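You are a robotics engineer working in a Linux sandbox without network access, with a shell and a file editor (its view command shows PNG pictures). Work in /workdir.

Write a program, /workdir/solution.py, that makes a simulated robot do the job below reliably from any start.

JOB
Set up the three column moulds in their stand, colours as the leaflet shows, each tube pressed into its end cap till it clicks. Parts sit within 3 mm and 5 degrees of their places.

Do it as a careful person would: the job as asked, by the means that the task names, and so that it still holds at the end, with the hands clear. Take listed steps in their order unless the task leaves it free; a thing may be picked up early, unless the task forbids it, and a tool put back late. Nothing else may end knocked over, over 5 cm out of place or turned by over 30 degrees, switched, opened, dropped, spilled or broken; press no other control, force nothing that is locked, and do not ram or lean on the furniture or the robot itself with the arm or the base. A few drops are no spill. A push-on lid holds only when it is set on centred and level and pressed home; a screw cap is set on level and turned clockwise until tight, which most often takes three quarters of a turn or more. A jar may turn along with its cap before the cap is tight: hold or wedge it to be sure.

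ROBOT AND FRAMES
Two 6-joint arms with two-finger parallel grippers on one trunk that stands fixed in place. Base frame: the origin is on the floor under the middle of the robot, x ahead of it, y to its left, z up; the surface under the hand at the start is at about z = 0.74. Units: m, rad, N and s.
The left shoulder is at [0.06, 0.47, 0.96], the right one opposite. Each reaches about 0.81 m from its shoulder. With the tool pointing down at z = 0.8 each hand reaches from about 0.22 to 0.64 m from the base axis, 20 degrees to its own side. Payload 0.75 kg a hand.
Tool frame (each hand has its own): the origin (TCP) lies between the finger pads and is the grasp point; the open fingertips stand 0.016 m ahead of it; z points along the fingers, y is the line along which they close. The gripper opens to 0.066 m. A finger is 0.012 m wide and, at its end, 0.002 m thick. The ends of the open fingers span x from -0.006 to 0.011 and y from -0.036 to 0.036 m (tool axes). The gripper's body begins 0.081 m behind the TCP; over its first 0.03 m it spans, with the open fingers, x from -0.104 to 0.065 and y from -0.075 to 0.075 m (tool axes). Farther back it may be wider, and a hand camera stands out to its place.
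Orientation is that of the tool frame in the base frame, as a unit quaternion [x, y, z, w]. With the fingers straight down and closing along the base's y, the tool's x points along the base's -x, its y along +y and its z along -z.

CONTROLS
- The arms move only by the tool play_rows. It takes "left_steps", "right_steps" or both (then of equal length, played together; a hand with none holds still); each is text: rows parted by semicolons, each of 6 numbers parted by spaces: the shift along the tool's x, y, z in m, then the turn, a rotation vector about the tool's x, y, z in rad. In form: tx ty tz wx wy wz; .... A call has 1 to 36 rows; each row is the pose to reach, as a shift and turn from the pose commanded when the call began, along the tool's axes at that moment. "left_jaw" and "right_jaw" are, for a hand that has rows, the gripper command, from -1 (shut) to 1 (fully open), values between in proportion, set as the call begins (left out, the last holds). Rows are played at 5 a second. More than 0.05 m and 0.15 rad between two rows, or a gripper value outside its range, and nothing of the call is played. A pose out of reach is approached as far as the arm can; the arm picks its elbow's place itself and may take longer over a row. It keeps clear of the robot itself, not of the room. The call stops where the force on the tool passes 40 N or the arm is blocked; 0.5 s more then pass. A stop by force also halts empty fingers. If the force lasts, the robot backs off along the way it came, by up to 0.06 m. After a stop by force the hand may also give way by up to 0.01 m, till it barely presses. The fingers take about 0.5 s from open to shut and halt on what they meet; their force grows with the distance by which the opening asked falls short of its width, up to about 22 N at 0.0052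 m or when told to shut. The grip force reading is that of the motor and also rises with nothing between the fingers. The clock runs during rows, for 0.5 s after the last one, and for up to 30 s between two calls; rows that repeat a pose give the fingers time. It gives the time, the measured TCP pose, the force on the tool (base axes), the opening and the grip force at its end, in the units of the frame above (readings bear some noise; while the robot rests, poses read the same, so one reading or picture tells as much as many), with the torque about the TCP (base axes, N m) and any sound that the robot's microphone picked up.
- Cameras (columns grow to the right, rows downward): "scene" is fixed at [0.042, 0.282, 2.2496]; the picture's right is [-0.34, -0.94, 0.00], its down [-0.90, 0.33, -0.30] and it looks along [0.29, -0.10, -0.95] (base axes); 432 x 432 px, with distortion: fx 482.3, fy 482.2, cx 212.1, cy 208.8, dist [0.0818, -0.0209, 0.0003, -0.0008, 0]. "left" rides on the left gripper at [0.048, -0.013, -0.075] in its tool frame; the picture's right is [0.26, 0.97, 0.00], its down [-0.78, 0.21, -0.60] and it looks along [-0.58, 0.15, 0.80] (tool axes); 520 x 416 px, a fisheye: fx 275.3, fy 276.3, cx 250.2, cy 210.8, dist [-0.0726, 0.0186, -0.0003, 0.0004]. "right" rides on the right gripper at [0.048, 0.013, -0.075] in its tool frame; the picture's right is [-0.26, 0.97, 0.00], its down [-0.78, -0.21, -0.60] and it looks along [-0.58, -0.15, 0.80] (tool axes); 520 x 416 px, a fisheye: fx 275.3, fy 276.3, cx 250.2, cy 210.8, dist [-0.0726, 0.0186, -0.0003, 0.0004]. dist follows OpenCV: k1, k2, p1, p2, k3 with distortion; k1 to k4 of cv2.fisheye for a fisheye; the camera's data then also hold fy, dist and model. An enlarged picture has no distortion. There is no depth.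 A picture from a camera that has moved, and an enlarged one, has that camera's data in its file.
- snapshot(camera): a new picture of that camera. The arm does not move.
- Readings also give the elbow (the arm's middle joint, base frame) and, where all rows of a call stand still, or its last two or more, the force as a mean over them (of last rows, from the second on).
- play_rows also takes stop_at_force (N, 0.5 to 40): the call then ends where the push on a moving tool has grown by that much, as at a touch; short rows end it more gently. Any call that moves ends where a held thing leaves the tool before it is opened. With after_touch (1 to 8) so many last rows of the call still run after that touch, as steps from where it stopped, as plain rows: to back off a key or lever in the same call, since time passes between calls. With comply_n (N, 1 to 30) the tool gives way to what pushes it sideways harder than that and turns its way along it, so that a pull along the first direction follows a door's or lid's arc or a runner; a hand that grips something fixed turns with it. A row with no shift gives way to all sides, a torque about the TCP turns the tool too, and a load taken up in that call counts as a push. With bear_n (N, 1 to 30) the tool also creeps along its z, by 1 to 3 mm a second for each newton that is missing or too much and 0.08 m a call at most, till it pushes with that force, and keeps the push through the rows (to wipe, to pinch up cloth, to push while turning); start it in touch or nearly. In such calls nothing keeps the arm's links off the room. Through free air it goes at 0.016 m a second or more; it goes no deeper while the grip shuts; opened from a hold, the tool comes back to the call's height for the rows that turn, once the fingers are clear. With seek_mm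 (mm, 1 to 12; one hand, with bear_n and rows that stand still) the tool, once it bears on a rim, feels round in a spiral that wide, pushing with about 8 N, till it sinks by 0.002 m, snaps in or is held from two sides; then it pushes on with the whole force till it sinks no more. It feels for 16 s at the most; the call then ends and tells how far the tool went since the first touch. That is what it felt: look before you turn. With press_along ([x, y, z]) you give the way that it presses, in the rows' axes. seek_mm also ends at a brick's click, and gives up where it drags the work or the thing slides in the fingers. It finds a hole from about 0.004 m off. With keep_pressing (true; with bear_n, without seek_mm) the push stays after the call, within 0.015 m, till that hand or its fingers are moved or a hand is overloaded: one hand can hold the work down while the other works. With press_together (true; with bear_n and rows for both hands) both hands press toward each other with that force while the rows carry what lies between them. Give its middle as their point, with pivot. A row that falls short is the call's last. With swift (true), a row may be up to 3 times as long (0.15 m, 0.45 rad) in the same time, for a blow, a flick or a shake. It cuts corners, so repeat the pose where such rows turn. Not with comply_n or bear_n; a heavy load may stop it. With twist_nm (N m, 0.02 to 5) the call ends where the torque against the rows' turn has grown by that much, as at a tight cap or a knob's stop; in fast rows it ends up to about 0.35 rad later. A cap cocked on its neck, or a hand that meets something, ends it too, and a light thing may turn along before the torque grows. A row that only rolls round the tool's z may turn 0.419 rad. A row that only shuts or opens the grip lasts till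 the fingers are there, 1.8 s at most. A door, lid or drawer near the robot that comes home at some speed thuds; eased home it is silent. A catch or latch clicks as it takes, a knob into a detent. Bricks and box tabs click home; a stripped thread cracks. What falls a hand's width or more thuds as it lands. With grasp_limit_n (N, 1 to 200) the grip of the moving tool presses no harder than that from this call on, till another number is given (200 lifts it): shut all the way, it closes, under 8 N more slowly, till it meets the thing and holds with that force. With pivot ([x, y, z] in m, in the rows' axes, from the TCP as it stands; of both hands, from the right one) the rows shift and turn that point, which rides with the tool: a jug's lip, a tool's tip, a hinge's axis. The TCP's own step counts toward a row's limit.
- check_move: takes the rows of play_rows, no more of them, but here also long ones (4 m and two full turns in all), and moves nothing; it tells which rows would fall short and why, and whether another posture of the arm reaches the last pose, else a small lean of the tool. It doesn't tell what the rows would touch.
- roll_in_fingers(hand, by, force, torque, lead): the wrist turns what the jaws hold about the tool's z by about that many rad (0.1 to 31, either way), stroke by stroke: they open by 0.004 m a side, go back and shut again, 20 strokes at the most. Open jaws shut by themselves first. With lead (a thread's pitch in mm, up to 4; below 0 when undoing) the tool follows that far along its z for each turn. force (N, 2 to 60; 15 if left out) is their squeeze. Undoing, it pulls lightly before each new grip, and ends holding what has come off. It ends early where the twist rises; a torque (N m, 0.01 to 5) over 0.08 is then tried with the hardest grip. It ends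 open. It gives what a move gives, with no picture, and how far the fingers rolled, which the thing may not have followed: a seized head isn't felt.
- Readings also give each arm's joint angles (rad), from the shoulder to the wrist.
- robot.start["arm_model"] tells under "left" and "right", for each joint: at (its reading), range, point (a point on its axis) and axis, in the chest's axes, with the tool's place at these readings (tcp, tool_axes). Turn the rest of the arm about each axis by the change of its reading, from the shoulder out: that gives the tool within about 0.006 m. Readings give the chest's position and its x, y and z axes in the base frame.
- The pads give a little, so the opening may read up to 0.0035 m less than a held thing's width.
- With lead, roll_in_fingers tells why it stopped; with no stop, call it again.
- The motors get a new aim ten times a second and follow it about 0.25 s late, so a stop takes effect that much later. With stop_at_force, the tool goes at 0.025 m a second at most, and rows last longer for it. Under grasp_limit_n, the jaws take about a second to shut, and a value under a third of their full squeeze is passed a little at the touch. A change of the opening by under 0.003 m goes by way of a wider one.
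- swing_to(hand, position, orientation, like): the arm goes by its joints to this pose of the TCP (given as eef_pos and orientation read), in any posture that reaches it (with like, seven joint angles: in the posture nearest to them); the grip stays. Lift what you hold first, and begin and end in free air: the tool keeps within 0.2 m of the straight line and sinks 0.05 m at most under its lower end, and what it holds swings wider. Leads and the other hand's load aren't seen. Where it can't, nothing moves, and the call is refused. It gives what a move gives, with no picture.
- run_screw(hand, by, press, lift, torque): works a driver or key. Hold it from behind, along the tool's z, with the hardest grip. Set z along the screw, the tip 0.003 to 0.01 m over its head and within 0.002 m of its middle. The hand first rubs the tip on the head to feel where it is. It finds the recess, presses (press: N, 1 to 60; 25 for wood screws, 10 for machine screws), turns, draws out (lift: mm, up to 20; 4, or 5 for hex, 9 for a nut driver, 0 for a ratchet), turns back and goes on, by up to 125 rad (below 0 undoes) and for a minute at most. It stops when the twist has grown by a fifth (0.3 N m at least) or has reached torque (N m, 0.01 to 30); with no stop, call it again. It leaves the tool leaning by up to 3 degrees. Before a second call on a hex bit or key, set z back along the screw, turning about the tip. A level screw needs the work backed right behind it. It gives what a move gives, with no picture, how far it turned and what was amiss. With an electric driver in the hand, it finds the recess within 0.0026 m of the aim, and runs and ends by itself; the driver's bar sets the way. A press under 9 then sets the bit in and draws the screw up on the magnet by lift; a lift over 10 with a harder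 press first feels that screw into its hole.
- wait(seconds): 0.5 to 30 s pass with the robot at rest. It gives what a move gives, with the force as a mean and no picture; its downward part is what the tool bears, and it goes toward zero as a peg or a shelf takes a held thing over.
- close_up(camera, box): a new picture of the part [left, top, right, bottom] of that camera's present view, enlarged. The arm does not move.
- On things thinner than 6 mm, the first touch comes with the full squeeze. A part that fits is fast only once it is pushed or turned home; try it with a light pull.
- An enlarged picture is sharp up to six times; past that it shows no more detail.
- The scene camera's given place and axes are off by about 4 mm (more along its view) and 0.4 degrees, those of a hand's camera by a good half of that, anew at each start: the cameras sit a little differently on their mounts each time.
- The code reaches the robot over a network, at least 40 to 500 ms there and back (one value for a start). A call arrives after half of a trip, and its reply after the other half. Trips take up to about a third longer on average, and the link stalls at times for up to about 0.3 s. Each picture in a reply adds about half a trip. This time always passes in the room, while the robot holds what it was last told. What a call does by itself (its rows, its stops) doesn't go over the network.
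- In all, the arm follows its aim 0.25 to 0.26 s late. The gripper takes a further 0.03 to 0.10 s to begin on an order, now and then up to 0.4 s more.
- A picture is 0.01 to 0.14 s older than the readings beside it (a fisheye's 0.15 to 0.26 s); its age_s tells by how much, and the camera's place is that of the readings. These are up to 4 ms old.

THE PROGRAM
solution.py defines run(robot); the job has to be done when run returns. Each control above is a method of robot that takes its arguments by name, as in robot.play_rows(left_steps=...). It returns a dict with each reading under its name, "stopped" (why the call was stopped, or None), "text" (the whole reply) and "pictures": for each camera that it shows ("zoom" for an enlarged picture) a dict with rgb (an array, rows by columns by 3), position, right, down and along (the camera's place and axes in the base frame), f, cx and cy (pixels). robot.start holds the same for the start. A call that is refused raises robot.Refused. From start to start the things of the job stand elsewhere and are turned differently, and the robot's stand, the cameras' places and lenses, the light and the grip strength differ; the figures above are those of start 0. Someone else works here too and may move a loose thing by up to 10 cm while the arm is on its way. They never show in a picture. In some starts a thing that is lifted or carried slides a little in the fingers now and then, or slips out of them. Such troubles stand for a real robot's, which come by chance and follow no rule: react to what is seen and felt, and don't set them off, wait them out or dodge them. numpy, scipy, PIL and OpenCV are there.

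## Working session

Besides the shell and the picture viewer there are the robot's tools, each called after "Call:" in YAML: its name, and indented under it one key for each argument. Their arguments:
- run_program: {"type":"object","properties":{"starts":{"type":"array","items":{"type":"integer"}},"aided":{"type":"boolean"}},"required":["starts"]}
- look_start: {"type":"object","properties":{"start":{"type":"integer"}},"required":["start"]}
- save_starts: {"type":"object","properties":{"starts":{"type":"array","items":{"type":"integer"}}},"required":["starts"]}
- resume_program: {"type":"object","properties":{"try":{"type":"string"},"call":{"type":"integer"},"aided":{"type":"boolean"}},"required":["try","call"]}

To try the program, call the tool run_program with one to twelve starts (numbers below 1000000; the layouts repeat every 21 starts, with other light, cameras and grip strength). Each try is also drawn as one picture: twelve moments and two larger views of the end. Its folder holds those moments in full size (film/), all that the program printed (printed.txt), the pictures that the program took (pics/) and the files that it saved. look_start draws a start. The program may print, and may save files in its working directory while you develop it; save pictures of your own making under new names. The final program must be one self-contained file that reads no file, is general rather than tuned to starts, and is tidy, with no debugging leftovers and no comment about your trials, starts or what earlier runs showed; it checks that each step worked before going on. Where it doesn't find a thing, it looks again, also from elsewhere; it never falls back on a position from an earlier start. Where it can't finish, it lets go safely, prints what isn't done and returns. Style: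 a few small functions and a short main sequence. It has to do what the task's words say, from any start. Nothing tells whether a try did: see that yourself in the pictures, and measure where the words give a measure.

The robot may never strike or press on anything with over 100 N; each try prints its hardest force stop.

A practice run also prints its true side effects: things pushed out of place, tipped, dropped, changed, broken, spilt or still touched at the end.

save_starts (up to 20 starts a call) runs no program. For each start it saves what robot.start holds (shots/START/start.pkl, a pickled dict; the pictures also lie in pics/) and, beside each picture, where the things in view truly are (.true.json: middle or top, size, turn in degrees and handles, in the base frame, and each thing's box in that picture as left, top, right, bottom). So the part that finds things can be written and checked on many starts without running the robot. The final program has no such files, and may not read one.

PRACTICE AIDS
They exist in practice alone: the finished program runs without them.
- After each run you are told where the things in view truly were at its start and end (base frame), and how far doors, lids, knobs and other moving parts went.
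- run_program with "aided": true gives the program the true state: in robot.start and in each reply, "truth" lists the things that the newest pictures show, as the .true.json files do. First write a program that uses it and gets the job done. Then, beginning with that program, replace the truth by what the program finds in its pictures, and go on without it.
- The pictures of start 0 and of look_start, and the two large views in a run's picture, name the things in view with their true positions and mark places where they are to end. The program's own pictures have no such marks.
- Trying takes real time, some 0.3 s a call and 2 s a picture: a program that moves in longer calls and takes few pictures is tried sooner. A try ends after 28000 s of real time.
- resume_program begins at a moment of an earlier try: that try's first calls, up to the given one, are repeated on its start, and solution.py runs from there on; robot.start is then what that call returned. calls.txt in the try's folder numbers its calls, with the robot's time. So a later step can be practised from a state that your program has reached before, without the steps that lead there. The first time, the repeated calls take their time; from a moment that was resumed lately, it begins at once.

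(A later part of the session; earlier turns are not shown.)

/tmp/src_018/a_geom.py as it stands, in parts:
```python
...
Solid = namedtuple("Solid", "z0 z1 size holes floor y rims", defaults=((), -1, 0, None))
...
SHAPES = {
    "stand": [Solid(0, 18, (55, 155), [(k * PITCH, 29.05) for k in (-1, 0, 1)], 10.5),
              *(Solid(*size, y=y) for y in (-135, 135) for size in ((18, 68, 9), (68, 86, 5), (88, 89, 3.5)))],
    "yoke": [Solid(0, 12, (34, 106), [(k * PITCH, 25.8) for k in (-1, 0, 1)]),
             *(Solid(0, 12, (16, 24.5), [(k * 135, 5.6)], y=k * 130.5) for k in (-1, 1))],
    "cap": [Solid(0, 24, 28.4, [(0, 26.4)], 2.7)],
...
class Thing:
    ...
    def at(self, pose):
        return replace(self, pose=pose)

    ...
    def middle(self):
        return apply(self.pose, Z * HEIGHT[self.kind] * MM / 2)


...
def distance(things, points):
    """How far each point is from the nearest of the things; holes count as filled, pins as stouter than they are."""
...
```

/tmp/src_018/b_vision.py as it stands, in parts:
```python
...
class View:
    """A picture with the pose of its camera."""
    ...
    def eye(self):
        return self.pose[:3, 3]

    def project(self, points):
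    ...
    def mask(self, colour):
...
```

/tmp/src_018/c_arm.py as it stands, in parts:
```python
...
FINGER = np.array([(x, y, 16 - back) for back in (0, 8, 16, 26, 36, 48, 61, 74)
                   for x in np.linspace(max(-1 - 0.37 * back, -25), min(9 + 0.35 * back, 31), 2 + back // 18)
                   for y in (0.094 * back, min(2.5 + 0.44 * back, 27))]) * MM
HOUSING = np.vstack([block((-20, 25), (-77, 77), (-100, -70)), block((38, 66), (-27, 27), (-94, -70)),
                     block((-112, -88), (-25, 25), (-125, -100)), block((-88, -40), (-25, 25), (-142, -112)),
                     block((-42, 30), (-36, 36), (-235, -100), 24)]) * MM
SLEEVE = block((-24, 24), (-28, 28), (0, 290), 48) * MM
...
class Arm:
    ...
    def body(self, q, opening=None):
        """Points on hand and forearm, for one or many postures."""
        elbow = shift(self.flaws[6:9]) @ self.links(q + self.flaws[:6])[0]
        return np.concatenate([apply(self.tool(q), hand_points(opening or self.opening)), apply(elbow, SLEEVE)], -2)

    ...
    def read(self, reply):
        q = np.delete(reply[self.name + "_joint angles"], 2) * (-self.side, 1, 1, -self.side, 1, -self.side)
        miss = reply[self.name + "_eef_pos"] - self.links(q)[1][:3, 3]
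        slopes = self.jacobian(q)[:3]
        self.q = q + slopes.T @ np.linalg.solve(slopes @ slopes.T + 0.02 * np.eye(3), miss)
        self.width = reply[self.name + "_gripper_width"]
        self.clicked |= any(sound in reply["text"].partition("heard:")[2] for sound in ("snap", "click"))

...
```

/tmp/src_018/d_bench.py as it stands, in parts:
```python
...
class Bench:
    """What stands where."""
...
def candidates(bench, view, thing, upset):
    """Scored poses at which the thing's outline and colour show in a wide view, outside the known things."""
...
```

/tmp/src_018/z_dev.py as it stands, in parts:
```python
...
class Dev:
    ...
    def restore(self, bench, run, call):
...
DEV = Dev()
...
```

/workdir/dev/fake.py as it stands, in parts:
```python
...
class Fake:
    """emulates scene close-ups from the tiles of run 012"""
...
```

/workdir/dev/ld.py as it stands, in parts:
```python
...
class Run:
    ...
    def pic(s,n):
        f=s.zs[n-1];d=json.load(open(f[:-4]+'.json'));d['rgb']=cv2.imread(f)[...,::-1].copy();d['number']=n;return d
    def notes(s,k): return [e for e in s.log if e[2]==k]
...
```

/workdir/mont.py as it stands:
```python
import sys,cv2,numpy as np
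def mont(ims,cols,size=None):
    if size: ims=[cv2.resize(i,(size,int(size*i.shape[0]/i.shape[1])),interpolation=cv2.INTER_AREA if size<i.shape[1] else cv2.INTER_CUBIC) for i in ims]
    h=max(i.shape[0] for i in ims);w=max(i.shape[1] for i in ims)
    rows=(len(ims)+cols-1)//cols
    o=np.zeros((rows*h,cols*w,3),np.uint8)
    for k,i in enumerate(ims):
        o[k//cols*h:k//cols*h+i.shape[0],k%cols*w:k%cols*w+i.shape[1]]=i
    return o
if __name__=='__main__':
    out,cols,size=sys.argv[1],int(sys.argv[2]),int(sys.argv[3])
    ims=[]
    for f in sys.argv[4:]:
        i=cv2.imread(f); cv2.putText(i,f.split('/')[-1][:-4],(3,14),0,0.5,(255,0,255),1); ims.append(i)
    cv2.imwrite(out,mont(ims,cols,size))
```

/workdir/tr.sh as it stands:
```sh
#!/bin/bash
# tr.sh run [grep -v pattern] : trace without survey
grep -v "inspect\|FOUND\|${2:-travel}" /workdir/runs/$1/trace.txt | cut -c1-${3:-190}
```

View /tmp/m.png

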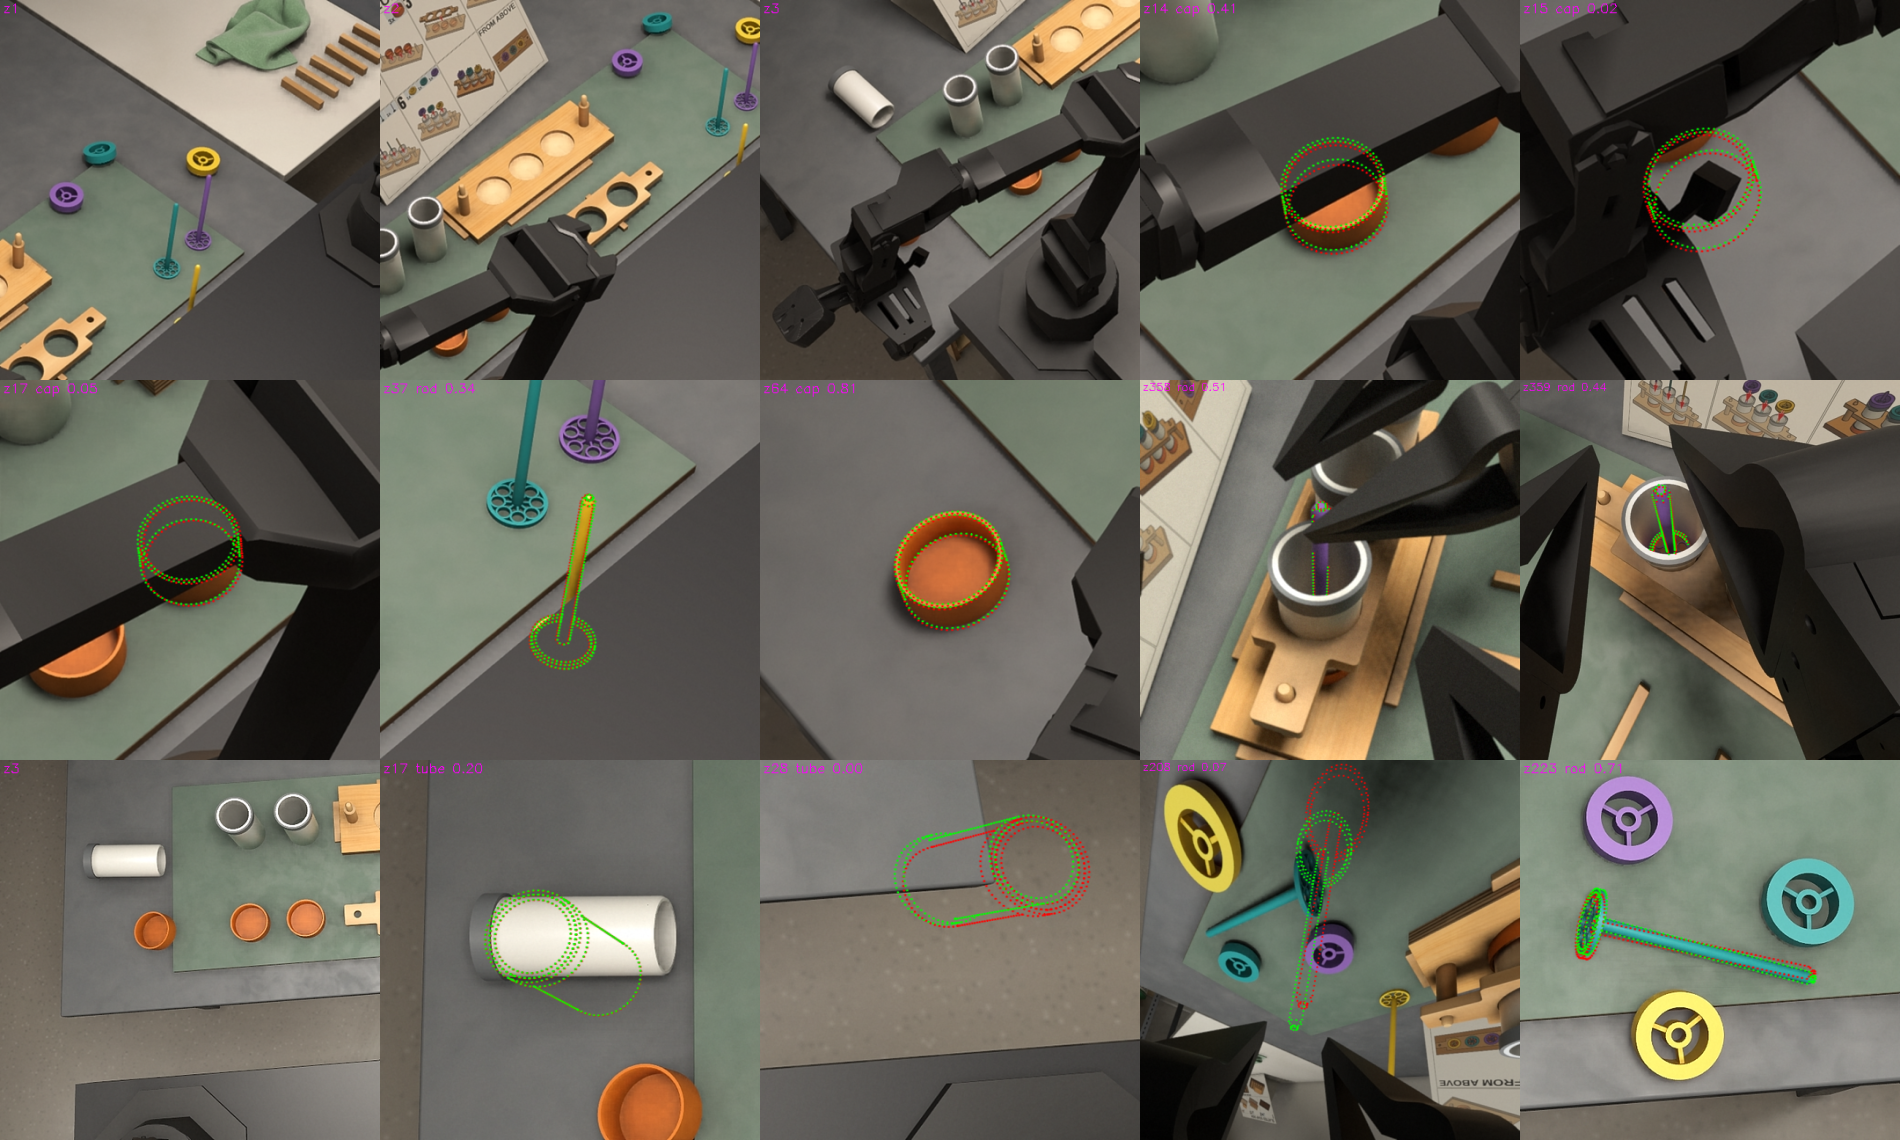

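```bash
cd /workdir/dev && export OMP_NUM_THREADS=1 && cat > s3.py <<'EOF'
"""s3.py RUN lo hi hand [kind] : calls with joint angles and truth"""
from ld import *
r=Run(sys.argv[1]);lo,hi=int(sys.argv[2]),int(sys.argv[3]);h=sys.argv[4];k=sys.argv[5] if len(sys.argv)>5 else 'zz'
np.set_printoptions(precision=3)
for e in r.notes('call'):
    if lo<=e[0]<=hi:
        R=e[5];p=np.array(R.get(h+'_eef_pos',p if 'p' in dir() else [0,0,0]))
        ts=sorted([t for t in R.get('truth',[]) if t['name'].endswith(k)],key=lambda t:norm(t['centre']-p))[:1]
        print(e[0],e[3][:4],[a[:1] for a in e[4] if 'steps' in a],p,np.delete(R[h+'_joint angles'],2) if h+'_joint angles' in R else '',R.get(h+'_gripper_width'),R.get(h+'_wrist_force'),[(t['centre'],t['tilt']) for t in ts])
EOF
python3 s3.py 018_start70 407 424 left; python3 s3.py 018_start70 440 447 left; python3 s3.py 018_start64 444 455 right rod; grep "#422" ../runs/018_start70/trace.txt | cut -c1-400; grep -n "^42[2-3]" ../runs/018_start70/calls.txt | cut -c1-400
```

```text
407 play ['r'] [0.601 0.14  0.941] [0.548 0.648 1.112 0.002 0.794 0.093] 0.066 [0.0, 0.3, 0.0] []
408 play ['l'] [ 0.341 -0.028  0.801] [ 1.271  0.859  1.251 -0.812  0.984 -1.304] 0.066 [-0.3, 1.8, 1.2] []
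409 play ['l'] [ 0.341 -0.028  0.801] [ 1.271  0.859  1.251 -0.812  0.986 -1.304] 0.066 [-1.8, 1.8, 1.3] []
410 clos [] [ 0.341 -0.028  0.801]  None None []
411 play ['l'] [ 0.34  -0.029  0.778] [ 1.271  0.909  1.234 -0.819  0.97  -1.293] 0.066 [-1.5, 3.8, 0.9] []
412 play ['l'] [ 0.34  -0.029  0.778] [ 1.271  0.911  1.234 -0.82   0.969 -1.293] 0.066 [-1.5, 3.6, 1.6] []
413 play ['l'] [ 0.34  -0.029  0.778] [ 1.271  0.911  1.234 -0.82   0.969 -1.293] 0.066 [-0.8, 3.5, 1.3] []
414 play ['l'] [ 0.34  -0.029  0.778] [ 1.271  0.911  1.232 -0.82   0.969 -1.293] 0.066 [-1.3, 2.5, 1.1] []
415 clos [] [ 0.34  -0.029  0.778]  None None []
416 play ['l'] [ 0.34  -0.03   0.778] [ 1.272  0.911  1.232 -0.82   0.969 -1.293] 0.066 [-0.9, 3.6, 1.5] []
417 play ['l'] [ 0.34  -0.03   0.778] [ 1.272  0.911  1.232 -0.82   0.969 -1.293] 0.066 [-0.5, 3.4, 1.3] []
418 play ['l'] [ 0.34  -0.03   0.778] [ 1.272  0.913  1.23  -0.82   0.969 -1.293] 0.066 [-1.7, 2.3, 2.0] []
419 play ['l'] [ 0.34  -0.03   0.778] [ 1.272  0.913  1.23  -0.82   0.969 -1.293] 0.066 [-1.0, 3.1, 1.1] []
420 play ['l'] [ 0.34  -0.031  0.778] [ 1.272  0.913  1.23  -0.822  0.963 -1.286] 0.0 [-0.7, 1.7, 2.1] []
421 play ['l'] [ 0.34  -0.032  0.778] [ 1.272  0.913  1.232 -0.826  0.956 -1.286] 0.066 [-0.4, -1.3, -0.6] []
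422 play ['l'] [ 0.34  -0.031  0.777] [ 1.272  0.913  1.232 -0.826  0.958 -1.286] 0.066 [0.5, 1.7, 1.4] []
423 play ['l'] [ 0.344 -0.047  0.756] [ 1.278  1.009  1.124 -0.838  0.969 -1.297] 0.0657 [1.9, -7.0, 1.8] []
424 play ['l'] [ 0.321 -0.007  0.953] [ 1.295  0.52   1.339 -0.733  1.14  -1.47 ] 0.066 [-0.5, 4.5, 0.0] []
440 play ['l'] [ 0.343 -0.038  0.785] [ 1.306  0.935  1.227 -0.986  0.997  1.96 ] 0.066 [0.9, -1.5, -2.1] []
441 play ['l'] [ 0.34  -0.041  0.788] [ 1.312  0.935  1.218 -0.981  1.004  1.953] 0.066 [0.1, -3.0, -1.2] []
442 clos [] [ 0.34  -0.041  0.788]  None None []
443 play ['l'] [ 0.345 -0.04   0.764] [ 1.302  0.984  1.208 -1.     0.97   1.988] 0.066 [-0.2, -1.5, -1.3] []
444 play ['l'] [ 0.344 -0.047  0.787] [ 1.309  0.944  1.208 -1.005  0.979  1.984] 0.066 [0.3, -1.4, 1.1] []
445 play ['l'] [ 0.344 -0.038  0.763] [ 1.302  0.984  1.21  -1.     0.974  1.99 ] 0.066 [0.7, -2.8, -2.2] []
446 play ['l'] [ 0.342 -0.046  0.777] [ 1.311  0.967  1.199 -1.004  0.981  1.983] 0.066 [0.3, -1.9, 0.0] []
447 play ['l'] [ 0.342 -0.046  0.777] [ 1.311  0.967  1.199 -1.002  0.981  1.983] 0.0519 [0.7, -1.0, 0.5] []
444 play ['r'] [ 0.38  -0.174  0.776] [0.524 0.515 2.056 1.216 0.538 1.456] 0.0066 [0.1, 0.0, -0.4] [([0.366, -0.191, 0.761], 97)]
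445 play ['r'] [ 0.38  -0.174  0.816] [0.524 0.405 2.054 1.059 0.588 1.641] 0.0066 [0.9, 0.2, -0.9] [([0.366, -0.191, 0.801], 97)]
446 play ['r'] [ 0.368 -0.094  0.836] [ 1.225  0.916  1.234 -0.949  1.592  2.286] 0.0066 [0.0, -0.2, -0.2] [([0.373, -0.091, 0.861], 0)]
447 play ['r'] [ 0.368 -0.094  0.802] [ 1.227  0.993  1.211 -0.953  1.564  2.335] 0.0066 [0.1, 0.9, -0.1] [([0.373, -0.091, 0.827], 0)]
448 play ['r'] [ 0.369 -0.093  0.799] [ 1.225  1.004  1.203 -0.955  1.562  2.337] 0.0066 [-1.1, -1.5, 1.1] [([0.374, -0.09, 0.824], 0)]
449 play ['r'] [ 0.369 -0.093  0.799] [ 1.227  1.004  1.201 -0.955  1.564  2.339] 0.0066 [-0.5, -3.0, 0.0] [([0.374, -0.09, 0.824], 0)]
450 play ['r'] [ 0.369 -0.093  0.799] [ 1.227  1.004  1.201 -0.955  1.562  2.337] 0.0316 [0.4, 2.9, -1.1] [([0.374, -0.09, 0.824], 0)]
451 play ['r'] [ 0.369 -0.093  0.839] [ 1.225  0.916  1.229 -0.956  1.597  2.285] 0.0316 [-0.4, -0.4, -0.6] [([0.374, -0.09, 0.824], 0)]
452 play ['r'] [ 0.091 -0.718  1.106] [-1.447 -0.442  1.855 -0.002  1.587  0.002] 0.0316 [1.3, -2.3, 2.5] [([0.359, -0.19, 0.761], 97)]
453 play ['r'] [ 0.09  -0.717  1.096] [-1.45  -0.45   1.897  0.002  1.553  0.   ] 0.0316 [0.7, -1.6, 1.7] [([0.359, -0.19, 0.761], 97)]
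454 play ['l'] [ 0.09  -0.717  1.095] [-1.452 -0.452  1.899  0.002  1.55   0.   ] 0.0316 [0.9, -0.7, 0.5] [([0.359, -0.19, 0.761], 97)]
455 play ['l'] [ 0.09  -0.717  1.095] [-1.452 -0.452  1.899  0.003  1.55   0.   ] 0.0316 [0.3, -0.2, -0.1] [([0.359, -0.19, 0.761], 97)]
#422 z165 940s/1158 REPLY play_rows None ["left hand out of reach, approached as far as the arm can: row 1 (row 1: the arm would meet the robot's body; short by 0.042 m and 0.017 rad)"]
#422 z165 940s/1158 travel left spare 0.009 rows 28
422:422 940.2 s play_rows
423:423 941.4 s play_rows
```

```bash
cd /workdir && ./tr.sh 018_start82 "travel\|steady\|  view\|  target\|STATE\|vantages\|eyed\|press" 130 | awk -F'[# ]' '$2>=380 && $2<=700' | cut -d' ' -f1,2,4-
```

```text
#380 z155 OFF teal rod tube <-1.3 0.1 5.6|-0.0 0.1 0.3> true(601 19 954 t1)
#383 z157 OFF teal rod tube <0.7 -3.3 -12.9|-3.6 -0.1 -0.0> true(604 20 938 t1)
#389 z159 PLACED teal rod <3.9 -1.3 -1.0|0.0 0.1 -0.0> true(605 20 838 t0)
#389 z159 plan teal rod plan[1.9 left h138 lean56 goal (602.5 18.1 763.2 t0.0)]
#399 z161 shut 0.0063 <-1.1 -1.1 1.3|0.1 -0.1 -0.1>
#404 z163 OFF teal rod tube <-3.8 -0.7 14.4|-0.0 0.4 0.3> true(599 19 963 t1)
#409 z165 OFF teal rod tube <-0.4 -1.1 6.8|-0.2 0.1 -0.1> true(602 19 955 t1)
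#412 z167 OFF teal rod tube <1.4 -1.6 0.1|-0.5 -0.5 -0.0> true(603 19 948 t2)
#412 z167 MISSED teal rod tube
#415 z169 OFF teal rod tube <0.1 0.4 7.3|0.3 -0.2 0.0> true(602 20 955 t1)
#418 z171 OFF teal rod tube <1.2 -0.6 -2.2|-0.7 -0.4 0.2> true(604 20 946 t2)
#424 z173 PLACED teal rod <1.2 -0.5 2.0|0.0 0.0 -0.0> true(602 20 838 t0)
#424 z173 plan teal rod plan[1.5 left h138 lean56 goal (602.5 18.1 763.2 t0.0)]
#430 z175 shut 0.0063 <1.2 1.3 -0.5|0.1 -0.2 0.2>
#434 z177 OFF teal rod tube <2.9 1.2 15.8|-0.7 -0.8 0.2> true(603 22 964 t2)
#439 z179 OFF teal rod tube <1.5 -0.1 5.5|-0.0 -0.1 0.2> true(603 20 954 t1)
#442 z181 OFF teal rod tube <-0.9 -2.2 0.9|-0.5 -0.5 -0.1> true(600 19 948 t1)
#442 z181 MISSED teal rod tube
#446 z183 OFF teal rod tube <0.9 2.0 6.6|0.2 -0.1 0.1> true(602 20 956 t1)
#449 z185 OFF teal rod tube <0.6 -2.4 9.1|-0.3 -0.3 -0.1> true(601 18 957 t1)
#454 z187 OFF teal rod tube <-1.5 0.2 6.9|0.2 0.2 0.0> true(600 20 955 t1)
#457 z189 OFF teal rod tube <-0.4 -1.2 -2.0|-0.1 -0.3 0.0> true(601 19 942 t1)
#457 z189 MISSED teal rod tube
#462 z191 OFF teal rod tube <-1.1 -0.4 1.9|-0.1 0.2 0.0> true(600 20 950 t1)
#465 z193 OFF teal rod tube <1.2 -1.7 -2.9|-0.4 -0.9 0.3> true(602 19 943 t2)
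#471 z195 PLACED teal rod <2.0 -0.3 0.5|-0.0 0.0 0.0> true(603 20 838 t0)
#471 z195 plan yellow rod plan[1.1 right h138 lean48 goal (602.6 -53.9 763.2 t0.0)]
#481 z197 shut 0.0039 <0.2 -0.9 -2.1|-0.0 0.0 -0.1>
#486 z199 OFF yellow rod tube <-0.5 -0.0 28.0|2.2 -2.0 0.2> true(598 -56 976 t4)
#491 z201 OFF yellow rod tube <-1.1 -0.7 0.9|-0.1 0.5 0.1> true(601 -54 949 t1)
#494 z203 OFF yellow rod tube <1.0 0.7 -1.1|0.1 -0.3 -0.2> true(602 -53 947 t1)
#494 z203 MISSED yellow rod tube
#497 z205 OFF yellow rod tube <0.6 0.5 4.8|0.3 0.2 -0.3> true(602 -53 954 t1)
#500 z207 OFF yellow rod tube <-0.4 0.7 -3.7|-0.2 -0.3 0.2> true(600 -52 945 t2)
#506 z209 PLACED yellow rod <2.8 -0.0 -0.1|-0.0 0.0 0.0> true(604 -52 838 t0)
#506 z209 plan yellow rod plan[1.4 right h138 lean48 goal (602.6 -53.9 763.2 t0.0)]
#513 z211 shut 0.0063 <0.8 -0.9 0.8|-0.2 0.1 -0.0>
#517 z213 OFF yellow rod tube <-4.9 -0.3 24.3|1.3 0.4 0.2> true(597 -53 972 t1)
#521 z215 OFF yellow rod tube <-0.8 -1.7 1.6|-0.3 0.2 -0.1> true(601 -53 950 t1)
#524 z217 OFF yellow rod tube <-0.1 1.2 -6.1|0.2 0.1 0.3> true(601 -50 942 t1)
#530 z219 PLACED yellow rod <2.0 -0.4 -0.1|-0.0 0.0 0.0> true(604 -51 838 t0)
#530 z219 plan purple guide plan[5.4 right h26 lean8 goal (426.6 -101.9 749.0 t0.0)]
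#537 z221 shut 0.0537 <0.2 0.1 -1.1|-0.3 0.1 0.3>
#544 z221 plan purple guide plan[1.3 left h26 lean40 goal (602.5 90.1 865.4 t0.0)]
#554 z223 shut 0.0522 <0.5 0.9 0.0|0.0 -0.2 0.1>
#559 z225 OFF purple guide rod <0.2 4.9 24.6|0.1 0.1 0.1> true(602 94 941 t1)
#564 z227 OFF purple guide rod <-0.5 1.3 -0.9|1.3 0.3 -0.1> true(601 91 917 t1)
#567 z229 OFF purple guide rod <-0.3 -0.1 -8.7|-0.3 0.2 -0.1> true(602 89 908 t1)
#572 z231 OFF purple guide tube <-0.4 -0.3 3.5|-0.1 0.4 -0.1> true(603 90 887 t1)
#575 z233 OFF purple guide tube <2.2 -2.7 -0.0|-0.6 -1.0 -0.1> true(606 88 883 t2)
#575 z233 MISSED purple guide tube
#578 z235 OFF purple guide tube <1.0 -0.8 5.8|0.2 0.1 -0.1> true(604 90 889 t1)
#581 z237 OFF purple guide tube <3.3 -1.5 0.0|-0.4 -0.6 0.1> true(606 89 883 t2)
#581 z237 MISSED purple guide tube
#586 z239 OFF purple guide tube <0.3 1.1 6.9|-0.1 -0.1 0.3> true(603 92 890 t1)
#589 z241 OFF purple guide tube <0.1 -0.8 -7.1|-0.3 -0.6 -0.1> true(602 89 876 t1)
#595 z243 PLACED purple guide <0.7 -1.4 -1.3|0.5 0.6 -0.0> true(601 90 876 t0)
#595 z243 plan teal guide plan[8.3 right h24 lean-16 goal (346.6 -61.9 740.0 t0.0)]
#603 z245 shut 0.0537 <0.3 0.0 -0.7|0.0 0.0 0.1>
#611 z245 plan teal guide plan[4.4 left h26 lean48 goal (602.5 18.1 865.4 t0.0)]
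#621 z247 shut 0.0522 <1.0 -1.0 0.1|-0.2 0.0 0.1>
#626 z249 OFF teal guide rod <-1.1 -2.4 19.3|0.7 0.6 0.1> true(601 18 937 t1)
#631 z251 OFF teal guide rod <0.1 -0.4 6.8|-0.1 0.1 0.2> true(602 20 924 t1)
#634 z253 OFF teal guide rod <-1.0 1.0 -13.0|1.0 0.3 0.1> true(602 22 904 t1)
#638 z255 OFF teal guide tube <0.1 0.4 3.9|0.1 0.3 -0.2> true(603 21 887 t1)
#641 z257 OFF teal guide tube <-0.7 -0.1 -5.6|0.2 0.0 -0.1> true(603 20 877 t1)
#647 z259 PLACED teal guide <2.5 -1.6 0.2|0.2 1.1 -0.0> true(604 19 876 t0)
#647 z259 plan teal guide plan[7.7 left h26 lean48 goal (602.5 18.1 865.4 t0.0)]
#654 z261 shut 0.0537 <-0.4 -0.4 3.4|0.1 -0.2 -0.2>
#658 z263 OFF teal guide rod <-1.1 0.7 23.9|0.1 0.2 0.1> true(602 21 942 t1)
#661 z265 OFF teal guide rod <-0.5 0.2 6.3|-0.1 0.0 0.1> true(602 20 924 t1)
#664 z267 OFF teal guide rod <-1.2 0.7 -18.0|0.8 0.8 -0.2> true(602 21 900 t1)
#667 z269 OFF teal guide tube <0.9 -1.0 4.5|0.3 0.3 0.1> true(605 19 888 t1)
#670 z271 OFF teal guide tube <-0.5 -0.7 -7.5|0.3 1.2 -0.4> true(604 19 876 t0)
#676 z273 PLACED teal guide <3.2 -1.4 -1.0|0.0 -0.1 0.0> true(604 19 876 t0)
#676 z273 plan teal guide plan[10.6 left h21 lean-40 goal (602.5 18.1 865.4 t0.0)]
#685 z275 shut 0.0534 <-0.3 -0.1 2.0|-0.2 -0.4 -0.2>
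#688 z277 OFF teal guide rod <1.0 0.4 20.2|0.0 0.3 0.4> true(603 20 936 t0)
#693 z279 OFF teal guide rod <-0.8 0.2 7.0|-0.3 -0.0 -0.0> true(601 20 923 t0)
#696 z281 OFF teal guide rod <-0.2 -0.4 -7.5|0.1 0.6 0.2> true(602 20 909 t0)
#699 z283 OFF teal guide tube <0.6 -2.1 6.1|0.5 0.6 0.1> true(604 18 888 t0)
```

```bash
cd /workdir/dev && export OMP_NUM_THREADS=1 && cat > b1.py <<'EOF'
from ld import *
ims=[]
for run,zs in (('018_start78',(1,3)),('018_start64',(1,3)),('018_start70',(1,3)),('018_start68',(1,3))):
    r=Run(run)
    for n in zs:
        v=View(r.pic(n));im=v.rgb[...,::-1].copy()
        for x1,c in ((0.18,(0,255,0)),(0.20,(0,0,255))):
            P=np.array([(x1,-.62,.833),(x1,.62,.833),(-.1,.62,.833),(-.1,-.62,.833)])
            for k in range(4):
                for p in v.project(np.linspace(P[k-1],P[k],60)): cv2.circle(im,tuple(p.astype(int)),1,c,-1)
        ims.append(im)
cv2.imwrite('/tmp/m.png',mont(ims,4,432))
EOF
python3 b1.py
```

```text
(no output)
```

View /tmp/m.png

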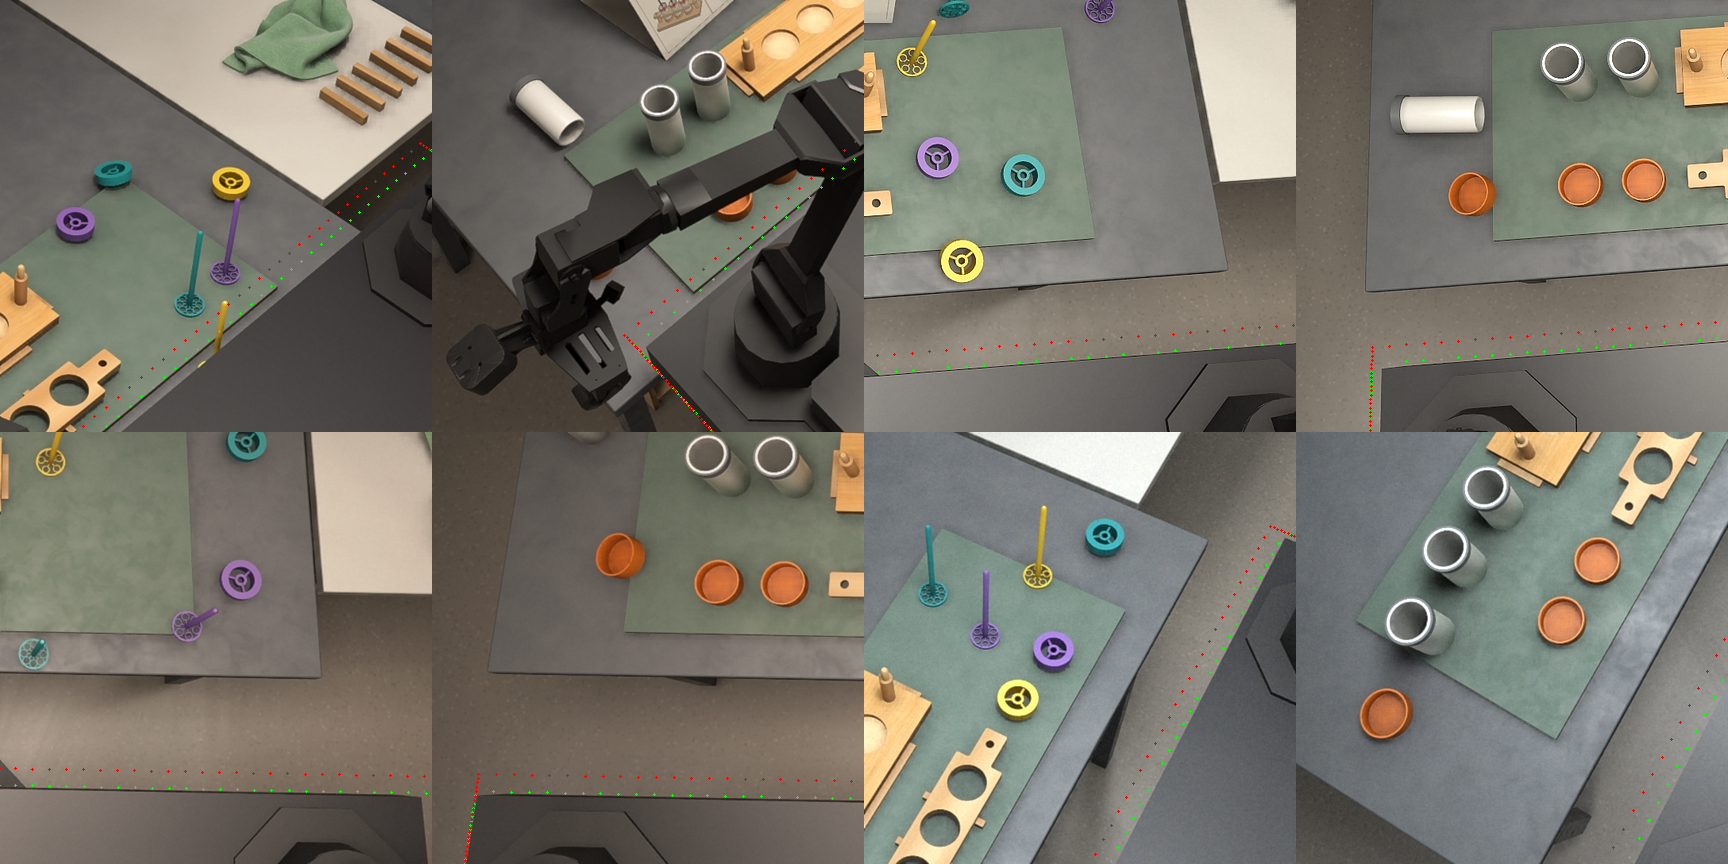

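```bash
cd /workdir/dev && export OMP_NUM_THREADS=1 && cat > b2.py <<'EOF'
from fake import *
r=Run('018_start70');f=Fake.__new__(Fake);f.start=pickle.load(open(r.dir+'/start.pkl','rb'));b=Bench(f);a=b.arms[0]
SHAPES['beam']=[Solid(600,820,(172,610))];beam=Thing('beam','',np.eye(4))
for run in sorted(glob.glob('/workdir/runs/018*')):
  r=Run(run.split('/')[-1]);res=[]
  for e in r.notes('call'):
    for a in b.arms:
      if a.name+'_steps' in e[4]:
        a.read(e[5]);P=a.body(a.q);d=distance([beam],P);res.append((round(d.min()*1000),e[0],int(d.argmin()),(P[d.argmin()]*1000).round().tolist(),'reach' in e[5]['text']))
  res.sort();print(run[-7:],res[:1],[x for x in res if not x[-1]][:2])
print(len(FINGER)*2,len(HOUSING),len(SLEEVE))
# lying tube
r=Run('018_start64');f.start=pickle.load(open(r.dir+'/start.pkl','rb'));b=Bench(f);DEV.restore(b,'018_start64',r.notes('state')[0][0])
t=[p for p in b.parts if p.pose is None][0];ims=[]
for n in range(1,7):
    v=View(r.pic(n),b.camera);t0=time.time();c=candidates(b,v,t,True);print(n,'%.1fs'%(time.time()-t0),[(round(s,2),(t.at(p).middle[:2]*1000).round().tolist()) for s,p in c[:3]])
    im=v.rgb[...,::-1].copy();im[v.mask('white')>0]=(255,0,255);ims.append(im)
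cv2.imwrite('/tmp/m.png',mont(ims,6,300))
EOF
python3 b2.py
```

```text
start64 [(28, 485, 481, [184.0, -17.0, 848.0], False)] [(28, 485, 481, [184.0, -17.0, 848.0], False), (28, 486, 481, [184.0, -17.0, 848.0], False)]
start65 [(65, 473, 247, [237.0, -59.0, 844.0], False)] [(65, 473, 247, [237.0, -59.0, 844.0], False), (65, 474, 247, [237.0, -60.0, 844.0], False)]
start68 [(11, 43, 25, [183.0, -252.0, 826.0], False)] [(11, 43, 25, [183.0, -252.0, 826.0], False), (11, 68, 331, [183.0, 57.0, 815.0], False)]
start70 [(1, 411, 334, [173.0, -17.0, 805.0], True)] [(1, 420, 334, [173.0, -19.0, 804.0], False), (1, 421, 334, [173.0, -19.0, 803.0], False)]
start73 [(35, 464, 525, [188.0, -74.0, 853.0], False)] [(35, 464, 525, [188.0, -74.0, 853.0], False), (35, 465, 525, [188.0, -74.0, 853.0], False)]
start76 [(26, 357, 321, [198.0, -98.0, 829.0], False)] [(26, 357, 321, [198.0, -98.0, 829.0], False), (26, 358, 321, [198.0, -98.0, 829.0], False)]
start78 [(18, 352, 348, [131.0, 19.0, 838.0], False)] [(18, 352, 348, [131.0, 19.0, 838.0], False), (23, 705, 291, [189.0, -47.0, 836.0], False)]
start82 [(39, 619, 525, [194.0, -61.0, 852.0], False)] [(39, 619, 525, [194.0, -61.0, 852.0], False), (41, 620, 525, [196.0, -62.0, 855.0], False)]
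112 438 48
1 1.4s [(0.55, [124.0, -547.0]), (0.54, [124.0, -525.0]), (0.53, [234.0, -541.0])]
2 0.5s [(0.21, [230.0, 101.0]), (0.2, [230.0, 102.0]), (0.19, [220.0, 166.0])]
3 1.0s [(0.52, [121.0, 591.0]), (0.45, [121.0, 523.0]), (0.45, [507.0, 569.0])]
4 1.0s [(0.39, [346.0, -612.0]), (0.36, [445.0, -549.0]), (0.33, [352.0, -620.0])]
5 0.6s [(0.07, [538.0, 125.0]), (0.06, [537.0, 121.0]), (0.06, [537.0, 115.0])]
6 1.0s [(0.52, [960.0, 641.0]), (0.41, [507.0, 568.0]), (0.41, [506.0, 568.0])]
```

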